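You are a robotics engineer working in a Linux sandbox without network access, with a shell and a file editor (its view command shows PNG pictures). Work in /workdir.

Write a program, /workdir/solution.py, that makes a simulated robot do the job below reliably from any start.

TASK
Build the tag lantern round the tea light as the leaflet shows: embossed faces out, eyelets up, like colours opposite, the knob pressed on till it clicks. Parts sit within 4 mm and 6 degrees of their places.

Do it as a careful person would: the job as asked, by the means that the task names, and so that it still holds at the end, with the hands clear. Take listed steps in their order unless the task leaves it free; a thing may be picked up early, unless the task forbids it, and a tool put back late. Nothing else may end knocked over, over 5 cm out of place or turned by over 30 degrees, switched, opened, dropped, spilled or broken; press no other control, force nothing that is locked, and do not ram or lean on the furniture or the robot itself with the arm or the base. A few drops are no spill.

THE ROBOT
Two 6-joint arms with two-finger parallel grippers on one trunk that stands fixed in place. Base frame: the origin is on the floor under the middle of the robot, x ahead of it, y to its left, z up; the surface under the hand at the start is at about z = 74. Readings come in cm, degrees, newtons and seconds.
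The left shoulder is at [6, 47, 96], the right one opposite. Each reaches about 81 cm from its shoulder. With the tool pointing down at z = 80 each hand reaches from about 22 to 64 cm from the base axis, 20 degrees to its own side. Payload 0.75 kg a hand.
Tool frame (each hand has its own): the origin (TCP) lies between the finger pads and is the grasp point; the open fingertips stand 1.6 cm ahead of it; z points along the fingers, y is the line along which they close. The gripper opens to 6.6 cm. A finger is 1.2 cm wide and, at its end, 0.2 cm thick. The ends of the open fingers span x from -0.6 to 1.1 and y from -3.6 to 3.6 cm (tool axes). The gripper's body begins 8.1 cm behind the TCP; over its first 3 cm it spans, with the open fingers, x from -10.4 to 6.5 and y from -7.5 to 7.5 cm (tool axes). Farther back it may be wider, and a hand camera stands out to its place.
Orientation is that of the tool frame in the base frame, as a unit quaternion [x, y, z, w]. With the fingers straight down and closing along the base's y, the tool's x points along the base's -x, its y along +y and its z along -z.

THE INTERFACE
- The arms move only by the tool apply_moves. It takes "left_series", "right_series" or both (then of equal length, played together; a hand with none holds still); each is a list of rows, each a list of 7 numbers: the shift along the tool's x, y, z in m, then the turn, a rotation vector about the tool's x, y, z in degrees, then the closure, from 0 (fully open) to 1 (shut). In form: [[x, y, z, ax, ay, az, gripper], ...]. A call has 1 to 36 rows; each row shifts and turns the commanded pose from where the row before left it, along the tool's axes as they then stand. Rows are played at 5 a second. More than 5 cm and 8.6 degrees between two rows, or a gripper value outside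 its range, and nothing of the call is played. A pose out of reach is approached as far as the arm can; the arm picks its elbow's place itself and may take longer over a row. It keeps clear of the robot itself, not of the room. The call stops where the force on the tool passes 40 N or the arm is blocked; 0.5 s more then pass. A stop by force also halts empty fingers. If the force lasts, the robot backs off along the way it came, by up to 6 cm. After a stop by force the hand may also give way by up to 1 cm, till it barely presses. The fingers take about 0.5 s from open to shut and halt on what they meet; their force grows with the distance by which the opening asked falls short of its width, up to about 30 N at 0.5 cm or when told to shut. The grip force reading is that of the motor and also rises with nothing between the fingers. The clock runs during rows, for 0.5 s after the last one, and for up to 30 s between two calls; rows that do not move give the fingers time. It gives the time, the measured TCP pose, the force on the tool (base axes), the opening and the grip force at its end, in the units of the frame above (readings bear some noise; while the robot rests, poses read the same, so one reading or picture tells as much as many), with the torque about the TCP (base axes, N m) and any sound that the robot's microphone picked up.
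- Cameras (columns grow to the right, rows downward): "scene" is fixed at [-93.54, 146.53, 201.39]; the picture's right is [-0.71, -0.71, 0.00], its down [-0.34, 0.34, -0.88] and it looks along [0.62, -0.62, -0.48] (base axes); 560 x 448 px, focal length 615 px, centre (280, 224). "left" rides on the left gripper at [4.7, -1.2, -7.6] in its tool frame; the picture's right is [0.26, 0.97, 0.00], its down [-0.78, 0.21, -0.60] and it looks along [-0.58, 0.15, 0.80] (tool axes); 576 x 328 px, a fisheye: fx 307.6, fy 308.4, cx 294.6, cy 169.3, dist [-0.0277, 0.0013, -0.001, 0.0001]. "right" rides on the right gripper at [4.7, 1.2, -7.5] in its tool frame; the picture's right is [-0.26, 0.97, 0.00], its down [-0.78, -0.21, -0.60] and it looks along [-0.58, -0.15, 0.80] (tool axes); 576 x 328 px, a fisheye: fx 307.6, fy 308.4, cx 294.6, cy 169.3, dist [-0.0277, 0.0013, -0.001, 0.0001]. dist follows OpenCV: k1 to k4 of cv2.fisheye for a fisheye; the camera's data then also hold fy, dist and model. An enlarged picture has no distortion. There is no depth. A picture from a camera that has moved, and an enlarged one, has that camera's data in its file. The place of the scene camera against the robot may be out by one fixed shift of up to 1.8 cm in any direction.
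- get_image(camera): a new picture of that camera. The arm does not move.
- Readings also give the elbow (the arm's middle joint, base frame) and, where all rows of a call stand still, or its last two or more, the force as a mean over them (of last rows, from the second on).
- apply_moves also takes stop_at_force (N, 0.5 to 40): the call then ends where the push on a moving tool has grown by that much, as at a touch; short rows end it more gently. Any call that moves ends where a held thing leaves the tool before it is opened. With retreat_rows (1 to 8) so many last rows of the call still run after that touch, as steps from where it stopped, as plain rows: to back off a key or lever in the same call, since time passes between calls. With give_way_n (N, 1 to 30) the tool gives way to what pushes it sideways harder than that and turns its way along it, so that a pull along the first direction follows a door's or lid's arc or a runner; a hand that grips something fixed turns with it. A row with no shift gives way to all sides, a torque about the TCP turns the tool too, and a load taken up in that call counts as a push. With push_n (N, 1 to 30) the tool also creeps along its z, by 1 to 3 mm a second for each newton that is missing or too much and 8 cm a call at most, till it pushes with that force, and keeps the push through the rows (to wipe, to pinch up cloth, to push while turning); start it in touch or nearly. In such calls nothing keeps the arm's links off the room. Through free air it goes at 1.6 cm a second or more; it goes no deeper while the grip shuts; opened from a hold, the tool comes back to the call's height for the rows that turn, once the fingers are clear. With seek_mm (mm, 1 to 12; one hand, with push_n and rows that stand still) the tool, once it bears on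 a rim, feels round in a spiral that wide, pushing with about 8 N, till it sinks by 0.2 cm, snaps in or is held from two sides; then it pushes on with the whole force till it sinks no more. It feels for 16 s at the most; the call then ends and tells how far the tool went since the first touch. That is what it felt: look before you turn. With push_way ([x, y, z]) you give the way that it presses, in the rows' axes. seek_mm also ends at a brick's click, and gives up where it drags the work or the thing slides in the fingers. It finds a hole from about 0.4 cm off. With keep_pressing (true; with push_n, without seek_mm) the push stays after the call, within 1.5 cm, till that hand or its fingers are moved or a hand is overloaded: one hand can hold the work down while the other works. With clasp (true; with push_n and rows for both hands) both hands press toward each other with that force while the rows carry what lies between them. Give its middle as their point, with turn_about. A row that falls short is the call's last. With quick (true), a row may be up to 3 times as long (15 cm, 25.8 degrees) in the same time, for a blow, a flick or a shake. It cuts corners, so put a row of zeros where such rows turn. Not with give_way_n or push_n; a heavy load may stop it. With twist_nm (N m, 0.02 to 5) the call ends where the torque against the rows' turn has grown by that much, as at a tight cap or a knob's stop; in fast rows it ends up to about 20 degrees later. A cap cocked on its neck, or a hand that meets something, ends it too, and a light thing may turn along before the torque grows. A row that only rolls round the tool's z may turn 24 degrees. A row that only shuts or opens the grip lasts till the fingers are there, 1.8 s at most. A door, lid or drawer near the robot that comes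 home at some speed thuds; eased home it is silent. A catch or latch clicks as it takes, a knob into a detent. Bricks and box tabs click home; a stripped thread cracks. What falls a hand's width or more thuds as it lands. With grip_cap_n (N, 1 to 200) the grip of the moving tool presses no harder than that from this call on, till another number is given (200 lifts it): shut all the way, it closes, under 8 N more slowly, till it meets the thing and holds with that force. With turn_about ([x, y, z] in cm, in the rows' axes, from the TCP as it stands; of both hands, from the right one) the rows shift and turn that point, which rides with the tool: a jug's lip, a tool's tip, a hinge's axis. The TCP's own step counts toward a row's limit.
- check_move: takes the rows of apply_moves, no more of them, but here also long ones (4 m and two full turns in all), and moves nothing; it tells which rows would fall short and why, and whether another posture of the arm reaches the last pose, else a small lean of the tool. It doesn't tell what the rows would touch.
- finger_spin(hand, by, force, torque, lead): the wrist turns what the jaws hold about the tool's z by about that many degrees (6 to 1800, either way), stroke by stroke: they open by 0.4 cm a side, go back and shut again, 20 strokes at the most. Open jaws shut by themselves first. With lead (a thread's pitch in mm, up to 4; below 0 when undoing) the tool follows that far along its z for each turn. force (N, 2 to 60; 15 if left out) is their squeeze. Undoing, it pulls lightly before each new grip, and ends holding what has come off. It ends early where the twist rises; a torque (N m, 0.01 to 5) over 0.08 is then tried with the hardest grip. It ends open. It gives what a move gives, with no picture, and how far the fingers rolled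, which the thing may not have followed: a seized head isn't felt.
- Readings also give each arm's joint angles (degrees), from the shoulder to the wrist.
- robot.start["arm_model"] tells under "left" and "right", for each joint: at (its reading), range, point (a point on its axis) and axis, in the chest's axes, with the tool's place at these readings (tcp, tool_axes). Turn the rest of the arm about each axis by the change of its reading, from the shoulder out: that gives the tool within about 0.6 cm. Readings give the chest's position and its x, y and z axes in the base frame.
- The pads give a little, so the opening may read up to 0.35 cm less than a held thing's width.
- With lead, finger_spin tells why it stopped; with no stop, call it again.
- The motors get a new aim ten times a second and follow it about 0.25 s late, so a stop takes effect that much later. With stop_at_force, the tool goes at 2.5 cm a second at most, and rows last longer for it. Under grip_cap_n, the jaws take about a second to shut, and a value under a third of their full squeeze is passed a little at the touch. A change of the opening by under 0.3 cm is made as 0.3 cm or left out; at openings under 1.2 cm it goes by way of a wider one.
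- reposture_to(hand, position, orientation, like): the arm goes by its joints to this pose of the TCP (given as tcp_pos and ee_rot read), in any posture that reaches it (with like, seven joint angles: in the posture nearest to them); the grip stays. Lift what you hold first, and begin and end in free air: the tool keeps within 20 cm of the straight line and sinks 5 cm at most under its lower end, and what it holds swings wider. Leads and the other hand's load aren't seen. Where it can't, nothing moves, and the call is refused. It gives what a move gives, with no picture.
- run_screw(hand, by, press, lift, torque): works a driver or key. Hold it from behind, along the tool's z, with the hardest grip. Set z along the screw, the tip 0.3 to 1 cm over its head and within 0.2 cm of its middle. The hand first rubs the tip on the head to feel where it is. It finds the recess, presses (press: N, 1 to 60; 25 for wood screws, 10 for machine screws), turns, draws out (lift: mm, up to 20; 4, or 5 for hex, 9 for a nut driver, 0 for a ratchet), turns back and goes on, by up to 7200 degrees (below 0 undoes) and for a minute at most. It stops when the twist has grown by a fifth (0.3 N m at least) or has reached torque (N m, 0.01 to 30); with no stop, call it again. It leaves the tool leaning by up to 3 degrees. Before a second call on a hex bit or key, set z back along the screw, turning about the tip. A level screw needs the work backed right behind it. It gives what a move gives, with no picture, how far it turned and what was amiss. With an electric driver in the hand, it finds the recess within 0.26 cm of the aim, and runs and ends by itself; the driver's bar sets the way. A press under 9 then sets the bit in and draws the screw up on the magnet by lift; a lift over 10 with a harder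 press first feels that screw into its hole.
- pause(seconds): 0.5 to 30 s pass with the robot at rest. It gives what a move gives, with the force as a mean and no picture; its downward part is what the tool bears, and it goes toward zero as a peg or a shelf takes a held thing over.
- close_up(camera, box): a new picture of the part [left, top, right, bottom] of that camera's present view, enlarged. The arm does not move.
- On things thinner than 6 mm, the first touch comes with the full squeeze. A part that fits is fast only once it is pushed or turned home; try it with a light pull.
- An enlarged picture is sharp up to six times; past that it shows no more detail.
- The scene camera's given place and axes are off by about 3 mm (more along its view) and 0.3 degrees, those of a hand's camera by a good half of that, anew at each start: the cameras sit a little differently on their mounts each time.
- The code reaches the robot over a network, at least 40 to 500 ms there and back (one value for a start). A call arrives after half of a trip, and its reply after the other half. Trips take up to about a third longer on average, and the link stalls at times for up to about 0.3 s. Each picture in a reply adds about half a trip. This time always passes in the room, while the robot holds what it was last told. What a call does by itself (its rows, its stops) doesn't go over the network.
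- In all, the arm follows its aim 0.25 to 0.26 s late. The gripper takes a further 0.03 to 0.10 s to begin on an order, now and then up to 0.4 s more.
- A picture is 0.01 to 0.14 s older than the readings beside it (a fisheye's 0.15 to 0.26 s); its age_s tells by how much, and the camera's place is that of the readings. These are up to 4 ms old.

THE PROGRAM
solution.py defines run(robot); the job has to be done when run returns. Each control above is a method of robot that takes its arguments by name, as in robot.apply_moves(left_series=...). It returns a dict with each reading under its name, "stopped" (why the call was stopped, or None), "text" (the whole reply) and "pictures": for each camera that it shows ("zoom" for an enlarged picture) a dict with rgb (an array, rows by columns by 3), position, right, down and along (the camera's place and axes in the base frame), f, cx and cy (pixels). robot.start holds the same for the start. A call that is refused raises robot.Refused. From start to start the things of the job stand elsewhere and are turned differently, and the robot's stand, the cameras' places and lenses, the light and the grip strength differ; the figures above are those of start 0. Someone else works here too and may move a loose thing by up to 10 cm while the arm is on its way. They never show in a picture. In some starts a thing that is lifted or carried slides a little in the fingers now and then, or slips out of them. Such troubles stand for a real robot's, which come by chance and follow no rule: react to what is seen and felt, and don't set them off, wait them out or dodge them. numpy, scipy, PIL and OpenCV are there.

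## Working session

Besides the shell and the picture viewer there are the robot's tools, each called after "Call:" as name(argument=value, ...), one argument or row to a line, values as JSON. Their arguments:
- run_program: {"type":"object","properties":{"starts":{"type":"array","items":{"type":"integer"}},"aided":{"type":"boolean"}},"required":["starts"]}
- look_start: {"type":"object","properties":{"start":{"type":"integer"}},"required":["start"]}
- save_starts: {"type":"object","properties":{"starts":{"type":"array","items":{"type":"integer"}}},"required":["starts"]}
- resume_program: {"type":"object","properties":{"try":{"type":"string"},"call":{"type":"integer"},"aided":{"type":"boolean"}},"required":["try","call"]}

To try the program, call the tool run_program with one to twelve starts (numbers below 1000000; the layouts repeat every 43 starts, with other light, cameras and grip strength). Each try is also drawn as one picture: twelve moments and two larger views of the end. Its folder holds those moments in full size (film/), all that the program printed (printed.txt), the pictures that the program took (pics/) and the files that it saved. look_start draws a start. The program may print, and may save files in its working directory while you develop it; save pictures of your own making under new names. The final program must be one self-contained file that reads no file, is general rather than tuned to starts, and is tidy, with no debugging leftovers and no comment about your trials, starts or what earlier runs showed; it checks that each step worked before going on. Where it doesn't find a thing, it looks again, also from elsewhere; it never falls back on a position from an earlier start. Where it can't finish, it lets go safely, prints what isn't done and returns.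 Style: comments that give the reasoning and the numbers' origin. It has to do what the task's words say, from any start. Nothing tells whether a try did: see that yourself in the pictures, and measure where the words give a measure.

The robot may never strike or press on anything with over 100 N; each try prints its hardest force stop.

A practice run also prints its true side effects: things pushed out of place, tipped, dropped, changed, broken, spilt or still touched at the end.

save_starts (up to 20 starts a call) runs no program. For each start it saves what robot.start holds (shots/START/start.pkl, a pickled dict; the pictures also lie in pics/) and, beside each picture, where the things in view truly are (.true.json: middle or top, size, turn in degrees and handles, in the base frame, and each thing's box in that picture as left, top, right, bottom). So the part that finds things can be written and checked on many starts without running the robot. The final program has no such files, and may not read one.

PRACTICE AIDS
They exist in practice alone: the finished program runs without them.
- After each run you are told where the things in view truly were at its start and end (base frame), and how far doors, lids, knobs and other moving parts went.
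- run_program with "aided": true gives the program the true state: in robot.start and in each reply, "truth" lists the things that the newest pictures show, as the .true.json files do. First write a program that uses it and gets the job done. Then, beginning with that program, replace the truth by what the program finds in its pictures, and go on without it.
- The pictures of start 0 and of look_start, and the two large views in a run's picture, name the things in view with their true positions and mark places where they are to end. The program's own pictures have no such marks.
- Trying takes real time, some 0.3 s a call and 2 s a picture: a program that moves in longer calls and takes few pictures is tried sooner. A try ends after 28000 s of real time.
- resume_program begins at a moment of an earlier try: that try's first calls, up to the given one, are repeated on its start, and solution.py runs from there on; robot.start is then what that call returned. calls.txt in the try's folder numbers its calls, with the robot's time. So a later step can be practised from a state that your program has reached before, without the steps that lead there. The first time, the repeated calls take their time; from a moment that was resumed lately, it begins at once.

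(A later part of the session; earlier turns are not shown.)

```bash
cd /workdir && ls && ls src dev runs && cat runs/012_start10/log.txt | head -80 && cat solution.py
```

```text
dev
log.txt
mont.py
pics
runs
shots
solution.py
src
start0
dev:
__pycache__
a1.py
a2.py
a3.py
a4.py
a5.py
e1.py
e2.py
exp.py
fit0.py
lib0.py
lib1.py
load.py
meas.py
t1.py

runs:
002_start1
004_start1
005_start1
006_start10
006_start6
007_start10
008_start10
008_start4
009_start10
010_start10
010_start8
011_start4
012_start10

src:
p10_geometry.py
p15_colours.py
p20_shapes.py
p30_vision.py
p40_arm.py
off left [ 0.64  0.34 -0.64 -1.91  0.96  0.45]
0 [-0.04 -0.03 -0.02 -0.24  0.25  0.07] [ 0.04  0.06 -0.34  0.29  0.03 -0.24  0.32  0.67  0.42  0.13  0.12  0.17]
1 [ 0.03 -0.    0.02 -0.3   0.12 -0.07] [ 0.07  0.05 -0.35  0.16  0.03 -0.14  0.34  0.67  0.43  0.19  0.12  0.22]
2 [-0.07 -0.17  0.16 -0.11 -0.18 -0.17] [-0.    0.05 -0.31  0.18  0.02 -0.15  0.39  0.67  0.46  0.2   0.12  0.23]
3 [-0.17 -0.1  -0.22 -0.16  0.07 -0.4 ] [-0.05 -0.01 -0.38  0.09  0.09 -0.06  0.37  0.72  0.42  0.24  0.08  0.28]
4 [ 0.12  0.   -0.05 -0.07 -0.08 -0.05] [-0.02 -0.02 -0.37  0.08  0.11 -0.03  0.38  0.73  0.43  0.25  0.07  0.29]
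5 [-0.06  0.02  0.07  0.07 -0.24 -0.4 ] [-0.04  0.01 -0.4   0.1   0.11 -0.03  0.38  0.74  0.44  0.24  0.07  0.29]
6 [ 0.06 -0.1  -0.03 -0.06  0.1  -0.06] [-0.01 -0.04 -0.32  0.07  0.09 -0.    0.37  0.77  0.47  0.23  0.06  0.28]
7 [-0.06 -0.06  0.18  0.06 -0.17  0.04] [-0.1  -0.   -0.28  0.12  0.07 -0.06  0.34  0.78  0.46  0.2   0.05  0.25]
8 [-0.09 -0.03 -0.1  -0.09  0.14  0.18] [-0.12 -0.   -0.35  0.1   0.11 -0.07  0.35  0.78  0.43  0.19  0.03  0.26]
9 [-0.    0.06 -0.06  0.11 -0.08 -0.01] [-0.14  0.03 -0.4   0.12  0.12 -0.08  0.34  0.77  0.42  0.18  0.03  0.25]
10 [-0.05 -0.03 -0.02 -0.06 -0.06  0.13] [-0.14  0.03 -0.45  0.12  0.15 -0.1   0.34  0.77  0.41  0.18  0.01  0.27]
11 [ 0.01  0.01 -0.01 -0.17  0.17  0.02] [-0.08 -0.   -0.45  0.08  0.16 -0.07  0.33  0.76  0.41  0.16  0.02  0.25]
12 [0.09 0.01 0.01 0.02 0.03 0.14] [-0.06 -0.   -0.42  0.09  0.14 -0.08  0.33  0.76  0.42  0.16  0.02  0.24]
13 [ 0.03 -0.03  0.03 -0.18 -0.27  0.16] [-0.07  0.01 -0.47  0.1   0.21 -0.1   0.34  0.76  0.44  0.15  0.05  0.25]
14 [ 0.   -0.14  0.01 -0.23  0.27  0.07] [-0.05 -0.03 -0.38  0.06  0.19 -0.08  0.33  0.77  0.46  0.13  0.06  0.24]
15 [ 0.11  0.1   0.07 -0.01  0.25  0.36] [ 0.03  0.01 -0.37  0.05  0.19 -0.1   0.36  0.76  0.46  0.13  0.06  0.23]
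16 [ 0.09  0.12  0.16 -0.03 -0.02  0.14] [ 0.11  0.07 -0.39  0.05  0.17 -0.1   0.33  0.79  0.47  0.13  0.06  0.23]
17 [-0.19 -0.09  0.04  0.48 -0.01 -0.59] [-0.02  0.08 -0.28  0.09  0.06 -0.11  0.29  0.78  0.5   0.11  0.1   0.23]
18 [-0.05  0.07 -0.01  0.05 -0.17 -0.09] [-0.03  0.15 -0.38  0.11  0.09 -0.11  0.29  0.77  0.48  0.12  0.09  0.23]
19 [-0.18 -0.07 -0.07 -0.11 -0.21 -0.16] [-0.11  0.16 -0.5   0.11  0.18 -0.1   0.31  0.77  0.52  0.12  0.13  0.22]
20 [-0.07 -0.06 -0.11  0.37  0.16 -0.21] [-0.14  0.1  -0.4   0.11  0.1  -0.12  0.32  0.79  0.56  0.12  0.1   0.22]
21 [-0.03  0.01 -0.08  0.34  0.22  0.02] [-0.14  0.07 -0.35  0.13  0.04 -0.14  0.32  0.8   0.57  0.13  0.12  0.23]
22 [-0.05  0.07 -0.17  0.34  0.22  0.02] [-0.13  0.05 -0.35  0.14  0.01 -0.15  0.32  0.8   0.57  0.13  0.13  0.23]
23 [ 0.17  0.1  -0.15 -0.07 -0.03  0.22] [-0.06  0.04 -0.39  0.14  0.05 -0.14  0.36  0.81  0.56  0.13  0.12  0.24]
24 [ 0.07 -0.1   0.01 -0.1  -0.21 -0.15] [-0.06 -0.02 -0.32  0.14  0.06 -0.14  0.36  0.78  0.53  0.13  0.13  0.24]
25 [ 0.1   0.01 -0.02 -0.02  0.21  0.19] [-0.03 -0.04 -0.28  0.14  0.04 -0.14  0.37  0.78  0.54  0.13  0.13  0.24]
26 [ 0.05  0.01  0.02 -0.01  0.33 -0.1 ] [ 0.05 -0.04 -0.23  0.11 -0.   -0.11  0.34  0.79  0.55  0.12  0.15  0.22]
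27 [ 0.06 -0.07  0.   -0.12 -0.17 -0.01] [ 0.03 -0.09 -0.19  0.11  0.02 -0.11  0.33  0.77  0.54  0.12  0.14  0.22]
28 [ 0.   -0.08 -0.11  0.18  0.16 -0.14] [ 0.03 -0.15 -0.11  0.11 -0.03 -0.11  0.33  0.79  0.56  0.12  0.12  0.22]
29 [ 0.01 -0.04  0.15  0.04  0.14 -0.13] [ 0.06 -0.15 -0.01  0.11 -0.09 -0.11  0.33  0.79  0.53  0.12  0.09  0.22]
30 [-0.1   0.05 -0.03  0.    0.17 -0.08] [ 0.06 -0.1  -0.08  0.09 -0.09 -0.09  0.33  0.78  0.51  0.11  0.09  0.21]
31 [-0.14  0.19 -0.2   0.28 -0.03  0.06] [ 0.01 -0.08 -0.22  0.11 -0.06 -0.11  0.31  0.78  0.56  0.1   0.11  0.2 ]
32 [-0.04 -0.05  0.19 -0.13 -0.05 -0.19] [ 0.01 -0.06 -0.2   0.1  -0.08 -0.1   0.31  0.79  0.55  0.09  0.1   0.2 ]
33 [-0.1   0.09 -0.09  0.09  0.13  0.11] [ 0.01 -0.01 -0.3   0.1  -0.08 -0.11  0.31  0.77  0.51  0.1   0.1   0.19]
34 [ 0.01  0.01  0.1  -0.02 -0.28 -0.13] [ 0.01  0.01 -0.31  0.11 -0.06 -0.11  0.31  0.78  0.52  0.09  0.11  0.19]
35 [ 0.04  0.13 -0.16  0.06 -0.16 -0.09] [ 0.01  0.01 -0.4   0.11 -0.06 -0.11  0.31  0.78  0.48  0.09  0.11  0.19]
36 [ 0.07  0.02 -0.04 -0.1   0.13  0.19] [ 0.05  0.01 -0.41  0.1  -0.06 -0.1   0.32  0.78  0.48  0.08  0.11  0.19]
37 [-0.   -0.04  0.   -0.22 -0.11 -0.09] [ 0.06  0.   -0.43  0.08 -0.02 -0.08  0.32  0.77  0.49  0.09  0.12  0.18]
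38 [ 0.06 -0.05  0.04 -0.2  -0.28 -0.05] [ 0.06 -0.01 -0.43  0.09  0.02 -0.07  0.32  0.77  0.49  0.09  0.13  0.19]
39 [-0.09 -0.04 -0.01  0.03 -0.03 -0.18] [ 0.03  0.01 -0.45  0.09  0.01 -0.07  0.32  0.76  0.48  0.09  0.13  0.18]
[0.09 0.07 0.08 0.16 0.17 0.23] [0.08 0.08 0.11 0.18 0.18 0.13]
still [-0.08 -0.03 -0.01  0.03 -0.03 -0.18]
still [-0.08 -0.02 -0.    0.03 -0.03 -0.18]
still [-0.07 -0.01  0.01  0.12 -0.07 -0.  ]
still [-0.07 -0.01  0.01  0.12 -0.07 -0.  ]
still [-0.06 -0.    0.02  0.12 -0.07 -0.  ]
pause [-0.04 -0.    0.03  0.12 -0.07 -0.  ]
pause [-0.03  0.02  0.04  0.12 -0.07 -0.  ]
pause [-0.03  0.03  0.06  0.12 -0.07 -0.  ]
import sys; sys.path.insert(0,'/workdir/dev')
from exp import *
def run(robot):
    link=Link(robot); L,R=Arm(link,'left'),Arm(link,'right'); f=th(robot,'foot')[0]; W=upright(f['centre'][:2]+[76.2],f['yaw'])
    jmove(R,park['right']); calib(L,W); rng=np.random.default_rng(0); foot=Body(W,FOOT)
    T0=lookpose(L,W[:3,3],21,-75,25); jmove(L,T0); E=[]
    for k in range(40):
        T=shifted(T0,rng.normal(size=3)*(.4 if k<20 else .1)); L.line(T); e=difference(L.pose(),T); E.append(e); log(k,e,L.lag.T.ravel())
    log(np.sqrt((np.array(E)[5:20]**2).mean(0)),np.sqrt((np.array(E)[20:]**2).mean(0)))
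    for k in range(5): L.play([[0]*7]); log('still',difference(L.pose(),T))
    for k in range(3): link.call('pause',seconds=1); log('pause',difference(L.pose(),T))
    T0=lookpose(L,W[:3,3],25,-75,25); jmove(L,T0); q0=L.joints(); out=[]
    for j,st in enumerate([.8,.6,.8,2,1.5,3]):
        q=q0.copy()
        for sg in [1]*5+[-1]*10+[1]*5:
            q[j]+=sg*st; L.follow([q.copy()]); h=node(L); v=shoot(L,h,footpts(W)); Fit([v],[foot],[h]).run()
            out.append((j,L.joints(),L.pose(),h.T))
    pickle.dump((out,L.kinematics.__dict__),open('out.pkl','wb'))
```

```bash
cd /workdir && cat src/p10_geometry.py src/p15_colours.py src/p20_shapes.py
```

```text
import itertools

import cv2
import numpy as np
from scipy.optimize import least_squares
from scipy.spatial import ConvexHull
from scipy.spatial.transform import Rotation

# ======================================================================================
# Geometry. Lengths are in cm and angles in degrees; a pose is a 4 x 4 matrix.
# ======================================================================================

UP = np.array([0.0, 0.0, 1.0])
DOWN = np.diag([-1.0, 1.0, -1.0])  # the tool's axes with the fingers straight down
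RAD = np.pi / 180


def turn(vector):
    """The rotation matrix of a rotation vector."""
    return cv2.Rodrigues(np.asarray(vector, float) * RAD)[0]


def turn_of(R):
    return Rotation.from_matrix(R[:3, :3]).as_rotvec() / RAD


def pose(at=(0, 0, 0), R=None):
    T = np.eye(4)
    T[:3, 3] = at
    if R is not None:
        T[:3, :3] = R
    return T


def upright(at, yaw=0.0):
    return pose(at, turn([0, 0, yaw]))


def inverse(T):
    return pose(-T[:3, :3].T @ T[:3, 3], T[:3, :3].T)


def apply(T, points):
    return np.asarray(points, float) @ T[:3, :3].T + T[:3, 3]


def shifted(T, by):
    """T moved along the base's axes."""
    return pose(T[:3, 3] + by, T[:3, :3])


def twist(six):
    return pose(six[:3], turn(six[3:]))


def difference(A, B):
    """Shift and turn that lead from pose B to pose A, in the base's axes."""
    return np.r_[A[:3, 3] - B[:3, 3], turn_of(A[:3, :3] @ B[:3, :3].T)]


def unit(v):
    return v / np.maximum(np.linalg.norm(v, axis=-1, keepdims=True), 1e-12)


def yaw_of(T):
    return np.arctan2(T[1, 0], T[0, 0]) / RAD


def tilt_of(T):
    return np.arccos(np.clip(T[2, 2], -1, 1)) / RAD


def bearing(v):
    return np.arctan2(v[1], v[0]) / RAD


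def heading(angle):
    return np.array([np.cos(angle * RAD), np.sin(angle * RAD), 0.0])


def wrap(angle, period=360.0):
    return (angle + period / 2) % period - period / 2


def tool(at, toward=0.0, lean=0.0, roll=0.0):
    """A tool pose: the fingers point down, leaning `toward` a compass direction."""
    return pose(at, turn([0, 0, toward]) @ turn([0, -lean, 0]) @ DOWN @ turn([0, 0, roll]))


def box_corners(x, y, z):
    return np.array(list(itertools.product(x, y, z)), float)


def square_stack(*levels):
    """Corners of squares about the z axis, given as (half width, z)."""
    return np.vstack([box_corners((-h, h), (-h, h), (z,)) for h, z in levels])


def round_stack(*levels, sides=32):
    """Points on circles about the z axis, given as (radius, z)."""
    a = np.arange(sides) * 2 * np.pi / sides
    return np.vstack([np.c_[r * np.cos(a), r * np.sin(a), np.full(sides, z)] for r, z in levels])


def hull_planes(points):
    """The planes (normal, offset) of a convex hull; inside is where all are negative."""
    planes = ConvexHull(points).equations
    return planes[np.unique(np.round(planes, 4) + 0.0, axis=0, return_index=True)[1]]


# ======================================================================================
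# Colours. Each test takes pixels (R, G, B) and tells from 0 to 1 how well they fit.
# ======================================================================================

def ramp(value, none, full):
    return np.clip((value - none) / (full - none), 0, 1)


def is_black(rgb):
    return ramp(rgb.max(-1), 95, 60)


def is_walnut(rgb):
    return ramp(rgb[..., 0], 170, 140) * ramp(rgb[..., 0] - rgb[..., 2], -4, 4)


# ======================================================================================
# Shapes: what the parts and the hand look like, as edges to be found in pictures and
# convex solids that hide what lies behind them.
# ======================================================================================

class Shape:
    """Edge samples (point, direction, the normals of both faces) and convex solids."""

    def __init__(self, colour=None):
        self.colour = colour  # tells from 0 to 1 whether a pixel may belong to the part
        self.samples = np.zeros((0, 14))
        self.solids = []
        self.corners = []

    def edge(self, a, b, n1, n2, smooth=False, inner=False, step=0.2, margin=0.08):
        """A smooth edge shows only as an outline; behind an inner one lies the part itself."""
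        a, b = np.array(a, float), np.array(b, float)
        length = np.linalg.norm(b - a)
        margin = min(margin, length / 3)
        count = max(1, int(round((length - 2 * margin) / step)))
        at = margin + (np.arange(count) + 0.5) * (length - 2 * margin) / count
        rest = np.r_[(b - a) / length, unit(np.array(n1, float)), unit(np.array(n2, float)), smooth, inner]
        rows = np.c_[a + at[:, None] * rest[:3], np.tile(rest, (count, 1))]
        self.samples = np.vstack([self.samples, rows])

    def loop(self, corners, face, hole=False, **options):
        """The rim of a flat face, or of a hole in it; corners run anticlockwise about `face`."""
        for a, b in zip(corners, np.roll(corners, -1, axis=0)):
            self.edge(a, b, face, np.cross(b - a, face) * (-1 if hole else 1), **options)

    def solid(self, points, edges=True, **options):
        self.solids.append(hull_planes(points))
        self.corners.append(points)
        if edges:
            hull = ConvexHull(points)
            for i, neighbours in enumerate(hull.neighbors):
                for j in neighbours[neighbours > i]:
                    n1, n2 = hull.equations[i, :3], hull.equations[j, :3]
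                    if n1 @ n2 < 0.9999:
                        a, b = points[np.intersect1d(hull.simplices[i], hull.simplices[j])]
                        self.edge(a, b, n1, n2, smooth=n1 @ n2 > 0.85, **options)
        return self

    def hides(self, eye, points):
        """Which of the points the solids hide from the eye (both in the shape's frame)."""
        hidden = np.zeros(len(points), bool)
        way = eye - points
        far = np.linalg.norm(way, axis=1)
        way = way / far[:, None]
        for planes in self.solids:
            height = points @ planes[:, :3].T + planes[:, 3] + 0.015  # an edge must not hide itself
            rate = way @ planes[:, :3].T
            cross = -height / np.where(np.abs(rate) < 1e-9, 1e-9, rate)
            enter = np.where(rate < 0, cross, 0).max(1).clip(0)
            leave = np.where(rate >= 0, cross, np.inf).min(1)
            hidden |= enter < np.minimum(leave, far)
        return hidden


def square(half, z, centre=(0, 0)):
    return np.array([[centre[0] + half * x, centre[1] + half * y, z]
                     for x, y in ((1, -1), (1, 1), (-1, 1), (-1, -1))])


def circle(radius, z, centre=(0, 0), sides=24):
    return round_stack((radius, z), sides=sides) + [centre[0], centre[1], 0]


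TABLE_Z = 74.0
BOARD_Z = TABLE_Z + 0.8
FOOT_HEIGHT = 2.2
PITCH = 3.15  # sockets, posts and the frame's holes lie this far from both centre lines
CORNERS = [np.array([x * PITCH, y * PITCH, 0.0]) for x, y in ((1, 1), (-1, 1), (-1, -1), (1, -1))]
SOCKET_DEPTH = 1.6
RECESS_DEPTH = 0.5
POST_LENGTH = 12.6
PIN_LENGTH = 0.8
TAG_WIDTH, TAG_HEIGHT = 5.4, 10.8


def make_foot():
    """Origin: the middle of the top face."""
    shape = Shape(is_walnut)
    shape.solid(square_stack((5, -FOOT_HEIGHT), (5, 0)), edges=False)
    shape.loop(square(5, 0), UP, margin=0.5, step=0.3)
    shape.loop(square(5, -FOOT_HEIGHT)[::-1], -UP, margin=0.5, step=0.6)
    for corner in CORNERS:
        shape.loop(square(0.825, 0, corner), UP, hole=True, inner=True, margin=0.12)
    shape.loop(circle(2.0, 0, sides=40), UP, hole=True, inner=True, step=0.4)
    return shape


def make_post():
    """Origin: the middle of the lower end."""
    shape = Shape(is_black)
    top = POST_LENGTH
    shape.solid(square_stack((0.8, 0), (0.8, top)), edges=False)
    shape.solid(round_stack((0.3, top), (0.3, top + 0.45), (0.12, top + PIN_LENGTH), sides=16), inner=True)
    for k in range(4):
        R = turn([0, 0, 90 * k])
        x, y = R[:, 0], R[:, 1]
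        shape.edge(0.8 * (x + y), 0.8 * (x + y) + (top - 0.15) * UP, x, y, step=0.3)
        for side in (y, -y):
            lip = 0.8 * x + 0.16 * side
            shape.edge(lip, lip + (top - 0.2) * UP, x, -side, inner=True, step=0.6)
            shape.edge(lip, 0.8 * (x + side), x, -UP, step=0.1, margin=0.06)
            shape.edge(0.78 * x + 0.23 * side + top * UP, 0.78 * (x + side) + top * UP, x, UP, step=0.12)
    return shape


def make_hand(opening, margin=0.0):
    """The hand in its tool frame: two wedge fingers, the rail, the motor and two cameras."""
    shape = Shape()
    m = margin
    for side in (1, -1):
        finger = np.vstack([box_corners((-wide - m, wide + m), (inner - m, outer + m), (z,))
                            for wide, inner, outer, z in ((0.6, 0, 0.2, 1.6 + m), (2.8, 0.35, 2.2, -4.0),
                                                          (2.8, 0.45, 2.7, -5.5), (2.1, 0.45, 2.7, -8.1))])
        shape.solid((finger + [0, opening / 2, 0]) * [1, side, 1], edges=False)
    for x, y, z in (((-2.2, 2.2), (-7.5, 7.5), (-10.8, -8.1)), ((-3.6, 3.6), (-4.5, 4.5), (-11.0, -10.2)),
                    ((-4.2, 2.2), (-3.0, 3.0), (-20.0, -10.2)), ((-13.5, -4.0), (-2.4, 2.4), (-15.0, -9.4)),
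                    ((2.2, 6.5), (-2.4, 2.4), (-10.6, -8.1))):
        shape.solid(box_corners(*[(low - m, high + m) for low, high in (x, y, z)]), edges=False)
    return shape
```

```bash
cd /workdir && cat src/p30_vision.py src/p40_arm.py
```

```text
# ======================================================================================
# Vision: poses are found by laying the shapes' edges on the edges in the pictures.
# ======================================================================================

class Body:
    """A frame with an uncertain pose against its parent (the base if there is none).

    `doubt` is the spread of that pose along and about its own axes."""

    def __init__(self, T, shape=None, parent=None, doubt=(0,) * 6, name=""):
        self.T, self.shape, self.parent, self.name = T, shape, parent, name
        self.doubt = np.array(doubt, float)

    @property
    def world(self):
        return self.T if self.parent is None else self.parent.world @ self.T

    @property
    def at(self):
        return self.world[:3, 3]

    def rides_on(self, other):
        return self is other or (self.parent is not None and self.parent.rides_on(other))


class View:
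    """A picture, the camera that took it, and the bodies that may stand in its way."""

    def __init__(self, picture, camera, blockers=(), gain=1.0):
        self.lens = {key: value for key, value in picture.items() if key != "rgb"}
        self.rgb = picture["rgb"].astype(np.float32) * np.float32(gain)
        self.soft = cv2.GaussianBlur(self.rgb, (0, 0), 0.9)
        self.camera, self.blockers = camera, list(blockers)
        self.size = np.array(self.rgb.shape[1::-1])

    def project(self, points):
        return project(self.lens, apply(inverse(self.camera.world), points))

    def rays(self, pixels):
        """Unit directions, in the base's axes, of what shows at these pixels."""
        lens = self.lens
        flat = (np.asarray(pixels, float) - [lens["cx"], lens["cy"]]) / [lens["f"], lens.get("fy", lens["f"])]
        depth = np.ones(flat.shape[:-1])
        if "dist" in lens:
            bent = np.maximum(np.linalg.norm(flat, axis=-1), 1e-9)
            angle = bent
            for _ in range(4):
                angle = bent / fisheye_factor(lens, angle)
            depth = bent / np.tan(angle)
        return unit(np.concatenate([flat, depth[..., None]], -1)) @ self.camera.world[:3, :3].T

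    def on_plane(self, pixels, z):
        rays, eye = self.rays(pixels), self.camera.at
        return eye + rays * ((z - eye[2]) / np.minimum(rays[..., 2:], -1e-6))

    def sees(self, points, bodies=(), border=3):
        eye = self.camera.world
        pixels = self.project(points)
        seen = ((pixels > border) & (pixels < self.size - border)).all(1) & ((points - eye[:3, 3]) @ eye[:3, 2] > 1)
        for body in dict.fromkeys([*bodies, *self.blockers]):
            back = inverse(body.world)
            seen[seen] = ~body.shape.hides(apply(back, eye[:3, 3]), apply(back, points[seen]))
        return seen

    def colours(self, pixels):
        grid = (np.asarray(pixels) - 0.5).astype(np.float32)
        flat = grid.reshape(len(grid), -1, 2)
        taken = cv2.remap(self.soft, flat[..., 0], flat[..., 1], cv2.INTER_LINEAR, borderMode=cv2.BORDER_REPLICATE)
        return taken.reshape(grid.shape[:-1] + (3,))


def fisheye_factor(lens, angle):
    return 1 + sum(k * angle ** (2 * i + 2) for i, k in enumerate(lens["dist"]))


def project(lens, points):
    """Pixels of points that are given in the camera's axes."""
    if "dist" in lens:
        radius = np.maximum(np.linalg.norm(points[..., :2], axis=-1), 1e-9)
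        angle = np.arctan2(radius, points[..., 2])
        scale = angle * fisheye_factor(lens, np.minimum(angle, 1.6)) / radius
    else:
        scale = 1 / np.maximum(points[..., 2], 1e-3)
    return points[..., :2] * scale[..., None] * [lens["f"], lens.get("fy", lens["f"])] + [lens["cx"], lens["cy"]]


class Edges:
    """The edge samples of one body that one view shows, and how they move with the free poses."""

    def __init__(self, view, body, others, free, most=260):
        T, eye = body.world, view.camera.at
        rows = body.shape.samples
        sight = unit(apply(inverse(T), eye) - rows[:, :3])
        facing = np.c_[(sight * rows[:, 6:9]).sum(1), (sight * rows[:, 9:12]).sum(1)]
        outline = facing.min(1) < 0
        along = np.abs((sight * rows[:, 3:6]).sum(1))
        keep = (facing.max(1) > 0) & (outline | (rows[:, 12] == 0)) & (along < 0.995)
        keep[keep] = view.sees(apply(T, rows[keep, :3]), others)
        index = np.flatnonzero(keep)
        if len(index) > most:
            index = index[np.linspace(0, len(index) - 1, most).astype(int)]
        rows, facing = rows[index], facing[index]
        self.view, self.body, self.count = view, body, len(index)
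        self.outer = outline[index] & (rows[:, 13] == 0)
        self.points = points = apply(T, rows[:, :3])
        self.pixels = view.project(points)
        slope = np.stack([view.project(points + 0.01 * axis) - self.pixels for axis in np.eye(3)], -1) / 0.01
        self.tangent = unit(np.einsum("nij,nj->ni", slope, rows[:, 3:6] @ T[:3, :3].T))
        normal = self.tangent[:, ::-1] * [1, -1]
        pull = np.einsum("ni,nij->nj", normal, slope)
        outward = np.where((pull * ((rows[:, 6:9] + rows[:, 9:12]) @ T[:3, :3].T)).sum(1) < 0, -1, 1)[:, None]
        self.normal, pull = normal * outward, pull * outward
        columns = []
        for node in free:
            W = node.world
            sign = int(body.rides_on(node)) - int(view.camera.rides_on(node))
            columns += [sign * pull @ W[:3, :3], sign * RAD * np.cross(points - W[:3, 3], pull) @ W[:3, :3]]
        self.jacobian = np.hstack(columns) if columns else np.zeros((self.count, 0))

    def scan(self, reach):
        """Edge strength (0 to 1) and colour gradient at each pixel step across the samples."""
        steps = np.arange(-reach - 3, reach + 4)
        across = self.pixels[:, None] + steps[None, :, None] * self.normal[:, None]
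        # Averaging along the edge calms the camera's grain and the parts' textures.
        rgb = sum(self.view.colours(across + k * self.tangent[:, None]) for k in (-4, -2, 0, 2, 4)) / 5
        gradient = np.linalg.norm(rgb[:, 4:-2] - rgb[:, 2:-4], axis=-1)
        # A step counts in proportion to the brightness there, so dark parts get their due.
        contrast = gradient / (rgb[:, 3:-3].mean(-1) + 25)
        strength = contrast ** 2 / (contrast ** 2 + 0.11 ** 2)
        own = self.body.shape.colour(rgb)
        inside, outside = own[:, :-6], own[:, 6:]
        fits = np.where(self.outer[:, None], inside * (1 - 0.35 * outside), 0.3 + 0.7 * np.maximum(inside, outside))
        return strength * fits, gradient


class Fit:
    """Moves the free bodies, within their doubt, until the targets' edges lie on the pictures'."""

    def __init__(self, views, targets, free):
        self.views, self.targets, self.free = views, targets, free
        self.start = [node.T for node in free]
        self.spread = np.maximum(np.concatenate([node.doubt for node in free]), 1e-4)
        self.random = np.random.default_rng(0)

    def edges(self):
        found = [Edges(view, body, self.targets, self.free) for view in self.views for body in self.targets]
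        return [edges for edges in found if edges.count]

    def offset(self):
        """How far the free bodies have gone from their starts, in units of their doubt."""
        gone = [inverse(start) @ node.T for start, node in zip(self.start, self.free)]
        return np.concatenate([np.r_[T[:3, 3], turn_of(T)] for T in gone]) / self.spread

    def move(self, step):
        for node, six in zip(self.free, (step * self.spread).reshape(-1, 6)):
            node.T = node.T @ twist(six)

    def search(self, scale=1.0):
        """A random search that narrows round by round; edges are blurred to match its width."""
        groups = self.edges()
        if not groups:
            return self
        J = np.vstack([edges.jacobian for edges in groups]) * self.spread
        reach = int(np.clip(2.8 * scale * np.percentile(np.linalg.norm(J, axis=1), 85), 6, 110))
        strength = np.vstack([edges.scan(reach)[0] for edges in groups]).astype(np.float32)
        rows, gone = np.arange(len(J))[None] * strength.shape[1], self.offset()
        tries = self.random.normal(size=(1500, len(gone))) * scale * 1.2
        tries[0] = 0
        blur = reach / 9
        while True:
            table = cv2.dilate(strength, np.ones((1, 2 * int(blur / 2) + 1), np.uint8))
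            table = cv2.GaussianBlur(table, (2 * int(2 * blur) + 1, 1), blur * 0.7)
            table -= 0.6 * cv2.blur(table, (2 * int(4 * blur) + 1, 1))  # busy texture is no edge
            table[:, [0, -1]] = 0
            moved = tries.astype(np.float32) @ J.T.astype(np.float32)
            taken = table.ravel()[rows + np.clip(moved + (reach + 0.5), 0, 2 * reach).astype(np.int32)]
            worth = taken.mean(1) - 0.002 * ((tries + gone) ** 2).sum(1)
            best = tries[np.argsort(-worth)[:40]]
            if blur < 1.3:
                break
            # New tries scatter round the best ones by about the blur, in every direction that shows.
            scatter = np.linalg.inv(J.T @ J / len(J) / (0.6 * blur) ** 2 + np.eye(len(gone)) / (0.5 * scale) ** 2)
            noise = self.random.normal(size=(760, len(gone))) @ np.linalg.cholesky(scatter).T
            tries = np.vstack([best, best[(self.random.random(760) ** 2 * 40).astype(int)] + noise])
            blur *= 0.68
        self.move(best[0])
        return self

    def polish(self, reaches=(6, 4, 3)):
        """Robust least squares on the nearest strong edge of each sample."""
        self.sigma = self.spread.copy()
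        for reach in reaches:
            groups = self.edges()
            if not groups:
                break
            J = np.vstack([edges.jacobian for edges in groups]) * self.spread
            miss, weight = (np.concatenate(part) for part in zip(*(nearest_edge(edges, reach) for edges in groups)))
            step, gone = np.zeros(J.shape[1]), self.offset()
            for _ in range(5):
                # Neighbouring samples err alike, so each counts as if it were good to 2 pixels only.
                w = weight / (1 + ((miss - J @ step) / (0.25 * reach)) ** 2) / 2.0 ** 2
                information = J.T @ (J * w[:, None]) + np.eye(len(step))
                step = np.linalg.solve(information, J.T @ (w * miss) - gone)
            self.move(step)
            self.sigma = np.sqrt(np.diag(np.linalg.inv(information))) * self.spread
        return self

    def run(self):
        return self.search(1.0).search(0.3).polish()

    def support(self, body=None):
        """The share of the samples in sight that lie on an edge, and how many are in sight."""
        groups = [edges for edges in self.edges() if body in (None, edges.body)]
        if not groups:
            return 0.0, 0
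        miss, weight = (np.concatenate(part) for part in zip(*(nearest_edge(edges, 3) for edges in groups)))
        return float(np.mean(ramp(weight, 0.1, 0.4) * (np.abs(miss) < 1.6))), len(miss)


def nearest_edge(edges, reach):
    """For each sample: how many pixels outward the best edge lies, and how strong it is."""
    strength, gradient = edges.scan(reach + 1)
    before, here, after = gradient[:, :-2], gradient[:, 1:-1], gradient[:, 2:]
    steps = np.arange(-reach, reach + 1)
    worth = strength[:, 1:-1] * ((here >= before) & (here > after)) * np.exp(-0.5 * (steps / reach) ** 2)
    row, best = np.arange(len(worth)), worth.argmax(1)
    a, b, c = before[row, best], here[row, best], after[row, best]
    return steps[best] + np.clip(0.5 * (a - c) / np.minimum(a - 2 * b + c, -1e-6), -0.5, 0.5), worth[row, best]


# ======================================================================================
# The arms.
# ======================================================================================

class Kinematics:
    """The six real joints of robot.start["arm_model"] (its third one is a dummy)."""

    JOINTS = [0, 1, 3, 4, 5, 6]

    def __init__(self, model, chest):
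        self.home = np.array(model["at"])[self.JOINTS]
        self.limits = np.array(model["range"])[self.JOINTS]
        self.points = apply(chest, np.array(model["point"])[self.JOINTS])
        self.axes = unit(np.array(model["axis"])[self.JOINTS]) @ chest[:3, :3].T
        self.tool = chest @ pose(model["tcp"], Rotation.from_matrix(np.array(model["tool_axes"]).T).as_matrix())

    def chain(self, joints):
        """The tool's pose, and a point on each joint's axis with that axis."""
        R, shift = np.eye(3), np.zeros(3)
        points, axes = np.empty((6, 3)), np.empty((6, 3))
        for i, angle in enumerate(joints - self.home):
            points[i], axes[i] = R @ self.points[i] + shift, R @ self.axes[i]
            R = R @ turn(self.axes[i] * angle)
            shift = points[i] - R @ self.points[i]
        return pose(shift, R) @ self.tool, points, axes

    def forward(self, joints):
        return self.chain(joints)[0]

    def solve(self, T, joints):
        """Joint angles for a pose, by damped Newton steps from `joints`; None if out of reach."""
        for _ in range(30):
            now, points, axes = self.chain(joints)
            miss = np.r_[T[:3, 3] - now[:3, 3], cv2.Rodrigues(T[:3, :3] @ now[:3, :3].T)[0].ravel() / RAD]
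            if np.abs(miss).max() < 2e-3:
                return joints
            J = np.vstack([RAD * np.cross(axes, now[:3, 3] - points).T, axes.T])
            step = J.T @ np.linalg.solve(J @ J.T + 1e-5 * np.eye(6), miss)
            joints = joints + step * min(1.0, 25 / np.abs(step).max())
        return None


class Link:
    """The robot and its latest readings."""

    def __init__(self, robot):
        self.robot, self.readings = robot, robot.start

    def call(self, control, **arguments):
        reply = getattr(self.robot, control)(**arguments)
        if "time_s" in reply:
            self.readings = reply
        return reply


class Arm:
    """One arm, with what has been learnt about its errors.

    Three poses are kept apart: the commanded one, the one that the motors read (which
    trails the command by the joints' friction) and the true one (the readings plus fixed
    joint offsets, plus what the latest picture showed beyond them)."""

    def __init__(self, link, side):
        start = link.robot.start
        self.link, self.side = link, side
        chest = pose(start["chest position"], np.array(start["chest axes"]).T)
        self.kinematics = Kinematics(start["arm_model"][side], chest)
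        self.shoulder = self.kinematics.points[1]
        self.command = self.read_pose()
        self.closure = 0.0
        self.offsets = np.zeros(6)
        self.seen_error = np.eye(4)
        # Per joint, command minus reading = sag + direction * friction; both are learnt.
        self.lag = np.c_[np.zeros(6), [0.35, 0.65, 0.2, 0.2, 0.1, 0.2]]
        self.lag_doubt = np.array([np.diag([0.2, 0.12]) ** 2] * 6)
        picture = start["pictures"][side]
        self.lens = {key: value for key, value in picture.items() if key != "rgb"}
        self.mount = inverse(self.command) @ camera_pose(picture)
        self.held = None

    def reading(self, name):
        return self.link.readings[f"{self.side}_{name}"]

    def read_pose(self):
        return pose(self.reading("tcp_pos"), Rotation.from_quat(self.reading("ee_rot")).as_matrix())

    def joints(self):
        """The motors' angles; the pose reading gives them more finely than their own readings."""
        rough = np.array(self.reading("joint angles"))[Kinematics.JOINTS]
        fine = self.kinematics.solve(self.read_pose(), rough)
        return rough if fine is None or np.abs(fine - rough).max() > 3 else fine

    def pose(self):
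        return self.seen_error @ self.kinematics.forward(self.joints() + self.offsets)

    def correct(self, T):
        """A picture has shown that the tool is truly at T."""
        self.seen_error = T @ inverse(self.pose()) @ self.seen_error

    def solve(self, T, near=None):
        near = self.joints() if near is None else near
        joints = self.kinematics.solve(inverse(self.seen_error) @ T, near + self.offsets)
        return None if joints is None else joints - self.offsets

    def rows_through(self, path):
        """Rows that lead the command through these joint angles, one row for each."""
        rows = []
        for joints in path:
            T = self.kinematics.forward(joints)
            step = inverse(self.command) @ T
            parts = int(max(np.linalg.norm(step[:3, 3]) / 4.9, np.linalg.norm(turn_of(step)) / 8.5)) + 1
            spin = turn_of(step) / parts
            for k in range(parts):
                rows.append([*(turn(-k * spin) @ step[:3, 3] / parts / 100), *spin, self.closure])
            self.command = T
        return rows

    def play(self, rows, **options):
        for first in range(0, len(rows), 36):
            series = [[float(value) for value in row] for row in rows[first:first + 36]]
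            reply = self.link.call("apply_moves", **{f"{self.side}_series": series}, **options)
            if reply["stopped"]:
                self.lose_command()
                break
        return reply

    def lose_command(self):
        """After a stop or a felt move the command lies somewhere near the reading."""
        self.command = self.read_pose()
        self.lag[:, 0] = 0
        self.lag_doubt[:, 0, 0] += 0.5 ** 2

    def follow(self, path, free=True, **options):
        """Moves through joint angles, each joint's command leading by its friction.

        `free` says that nothing is touched, so the lag at the end tells of the joints alone."""
        first = self.joints()
        before, way, aims = first, np.zeros(6), []
        for joints in path:
            # Under 0.06 degrees (0.5 mm) a joint is better left resting in its dead band.
            step = joints - before
            way = np.where(np.abs(step) > 0.06, np.sign(step), way)
            before = np.where(np.abs(step) > 0.06, joints, before)
            aims.append(joints + self.lag[:, 0] + 0.9 * way * self.lag[:, 1])
        reply = self.play(self.rows_through(aims + aims[-1:]), **options)
        if free and not reply["stopped"]:
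            self.learn_lag(aims[-1], way, first)
        return reply

    def learn_lag(self, aim, way, first):
        """One Kalman step for each joint that has moved the way it was led."""
        now = self.joints()
        travelled = np.abs(now - first).sum()
        for i, noise in enumerate((0.06, 0.08, 0.08, 0.4, 0.2, 0.4)):
            P = self.lag_doubt[i] + np.diag([1e-3, 1e-4]) * (0.2 + travelled / 5)
            if way[i]:
                h = np.array([1.0, way[i]])
                gain = P @ h / (h @ P @ h + noise ** 2)
                self.lag[i] += gain * (aim[i] - now[i] - h @ self.lag[i])
                self.lag[i, 1] = np.clip(self.lag[i, 1], 0, 1.2)
                P = P - np.outer(gain, h @ P)
            self.lag_doubt[i] = P

    def line(self, *poses, step=2.0, **options):
        """Moves the true tool along straight lines, `step` cm (or thrice as many degrees) a row."""
        path, joints, here = [], self.joints(), self.pose()
        for T in poses:
            way = difference(T, here)
            count = int(max(np.linalg.norm(way[:3]) / step, np.linalg.norm(way[3:]) / (3 * step))) + 1
            for part in np.arange(1, count + 1) / count:
                joints = self.solve(pose(here[:3, 3] + part * way[:3], turn(part * way[3:]) @ here[:3, :3]), joints)
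                if joints is None:
                    raise Trouble(f"the {self.side} arm can't reach {np.round(T[:3, 3])}")
                path.append(joints)
            here = T
        return self.follow(path, **options)

    def grip(self, opening, **options):
        """Opens or shuts the fingers to that many cm, and tells what they then read."""
        self.closure = float(np.clip(1 - opening / 6.55, 0, 1))
        self.play([[0] * 6 + [self.closure]] * 2, **options)
        return self.reading("opening")


class Trouble(Exception):
    """A step can't be done."""


def camera_pose(picture):
    axes = np.array([picture["right"], picture["down"], picture["along"]]).T
    return pose(picture["position"], Rotation.from_matrix(axes).as_matrix())
```

```bash
cd /workdir && cat dev/load.py dev/exp.py dev/a4.py mont.py
```

```text
import glob,pickle,sys,time
for _f in sorted(glob.glob('/workdir/src/p*.py')): exec(compile(open(_f).read(),_f,'exec'))
np.set_printoptions(precision=2,suppress=True,linewidth=170)
def overlay(view,bodies,gamma=.7,hand=False):
    im=(np.clip(view.rgb[:,:,::-1]/255,0,1)**gamma*255).astype('u1').copy()
    for b in bodies:
        e=Edges(view,b,bodies,[],most=600)
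        if not e.count: continue
        m,w=nearest_edge(e,3)
        for u,mm,ww in zip(e.pixels,m,w):
            col=(0,255,0) if abs(mm)<1.6 and ww>.25 else (0,0,255)
            cv2.circle(im,(int((u[0]-.5)*16),int((u[1]-.5)*16)),13,col,-1,cv2.LINE_AA,4)
    if hand:
        for b in view.blockers:
            for c in b.shape.corners[:2]:
                P=apply(b.world,c); H=ConvexHull(c)
                S=np.vstack([P[s[i]]+np.linspace(0,1,30)[:,None]*(P[s[(i+1)%3]]-P[s[i]]) for s in H.simplices for i in range(3)])
                S=S[(S-view.camera.at)@view.camera.world[:3,2]>.3]
                for u in view.project(S):
                    if abs(u).max()<2000: cv2.circle(im,(int(u[0]),int(u[1])),1,(255,255,0),-1)
    return im
def sheet(ims,cols=3,sc=1.,out='/tmp/a.png',names=None):
    ims=[cv2.resize(i,None,fx=sc,fy=sc,interpolation=cv2.INTER_AREA if sc<1 else cv2.INTER_CUBIC) if sc!=1 else i for i in ims]
    h=max(i.shape[0] for i in ims); w=max(i.shape[1] for i in ims); rows=(len(ims)+cols-1)//cols
    M=np.zeros((rows*h,cols*w,3),np.uint8)
    for k,i in enumerate(ims):
        r,c=divmod(k,cols); M[r*h:r*h+i.shape[0],c*w:c*w+i.shape[1]]=i
        cv2.putText(M,str(names[k] if names else k),(c*w+3,r*h+13),0,0.45,(0,255,255),1)
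    cv2.imwrite(out,M)
def campose(p): return pose(p['position'],np.array([p['right'],p['down'],p['along']]).T)
from load import *
LOG=open('log.txt','w')
def log(*a): print(*a,file=LOG,flush=True)
FOOT=make_foot(); POST=make_post()
def th(robot,name): return [t for t in robot.start['truth'] if name in t['name']]
def lookpose(arm,c,dist,toward,lean,roll=0,up=16):
    T=tool([0,0,0],toward,lean,roll); M=arm.mount
    d=M[:3,:3]@np.array([0,-np.sin(up*RAD),np.cos(up*RAD)])
    T[:3,3]=np.array(c)-T[:3,:3]@(M[:3,3]+d*dist); return T
def jmove(arm,T):
    arm.seen_error=np.eye(4); q0=arm.joints(); q=arm.solve(T); n=int(abs(q-q0).max()/4)+2
    arm.follow([q0+(q-q0)*(1-np.cos(np.pi*k/n))/2 for k in range(1,n+1)])
def node(arm,doubt=(.25,.25,.25,.5,.5,.7)): 
    h=Body(arm.pose(),make_hand(arm.reading('opening'),.15),doubt=doubt,name=arm.side); h.cam=Body(arm.mount,parent=h); return h
def shoot(arm,h,pts,blockers=(),pad=12):
    u=project(arm.lens,apply(inverse(h.cam.world),pts)); lo,hi=u.min(0)-pad,u.max(0)+pad; c=(lo+hi)/2; r=max(48,(hi-lo).max()/2)
    box=[int(max(0,c[0]-r)),int(max(0,c[1]-r)),int(min(576,c[0]+r)),int(min(328,c[1]+r))]
    p=arm.link.call('close_up',camera=arm.side,box=box)['pictures']['zoom']
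    return View(p,h.cam,[h,*blockers])
def footpts(W): return apply(W,square_stack((5,0),(5,-2.2)))
def calib(arm,W):
    c=W[:3,3]; H=bearing(c-arm.shoulder); obs=[]; K=arm.kinematics
    for k,(dist,dh,lean) in enumerate([(28,0,15),(25,20,30),(25,-20,20)]):
        jmove(arm,lookpose(arm,c,dist,H+dh,lean)); h=node(arm,[.6,.6,.6,3.5,3.5,3]); v=shoot(arm,h,footpts(W),pad=40)
        Fit([v],[Body(W,FOOT)],[h]).search().run(); obs.append((arm.joints(),h.T))
        arm.offsets=least_squares(lambda x:np.r_[np.concatenate([difference(K.forward(q+x),T)/[.2,.2,.3,.3,.3,.3] for q,T in obs]),x/4],np.zeros(6)).x
    log('off',arm.side,arm.offsets)
park={'left':tool([32,40,105],-20,0),'right':tool([32,-40,105],20,0)}
from lib1 import *
def plot(series,w=290,h=200,title=''):
    im=np.full((h,w,3),255,'u1'); al=np.concatenate(series); lo,hi=al.min(),al.max(); 
    for s,c in zip(series,[(0,0,0),(255,0,0),(0,0,255),(0,160,0)]):
        P=np.c_[np.linspace(5,w-5,len(s)),h-8-(s-lo)/(hi-lo+1e-9)*(h-25)].astype('i4'); cv2.polylines(im,[P],False,c,1,cv2.LINE_AA)
    cv2.putText(im,'%s %.2f..%.2f'%(title,lo,hi),(3,12),0,.4,(0,0,0)); return im
if __name__=='__main__':
  rows=[]
  for r in ['010_start10','010_start8']:
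    out,K=pickle.load(open(f'runs/{r}/out.pkl','rb'))
    q0=out[0][3]; J=K.fk(q0,True)[1]; Ji=np.linalg.inv(J)
    c=np.array([Ji@perr(o[2],out[-1][2]) for o in out]); m=np.array([Ji@perr(o[4],out[-1][2]) for o in out]); t=np.array([Ji@perr(o[5],out[-1][2]) for o in out]); t-=(t-m).mean(0)
    rows.append(np.hstack([plot([c[32*j:32*j+32,j],m[32*j:32*j+32,j],t[32*j:32*j+32,j]],title='q%d'%j) for j in range(6)]))
    rows.append(np.hstack([plot([c[:,j],m[:,j],t[:,j]],title='all q%d'%j) for j in range(6)]))
  cv2.imwrite('/tmp/a.png',np.vstack(rows))
import sys, cv2, numpy as np
# usage: mont.py out cols scale files...
out, cols, sc = sys.argv[1], int(sys.argv[2]), float(sys.argv[3])
ims=[cv2.imread(f) for f in sys.argv[4:]]
ims=[cv2.resize(i,None,fx=sc,fy=sc,interpolation=cv2.INTER_AREA if sc<1 else cv2.INTER_CUBIC) for i in ims]
h=max(i.shape[0] for i in ims); w=max(i.shape[1] for i in ims)
rows=(len(ims)+cols-1)//cols
M=np.zeros((rows*h,cols*w,3),np.uint8)
for k,i in enumerate(ims):
    r,c=divmod(k,cols); M[r*h:r*h+i.shape[0],c*w:c*w+i.shape[1]]=i
    cv2.putText(M,sys.argv[4+k].split('/')[-1][:-4],(c*w+3,r*h+12),0,0.4,(0,255,255),1)
cv2.imwrite(out,M)
```

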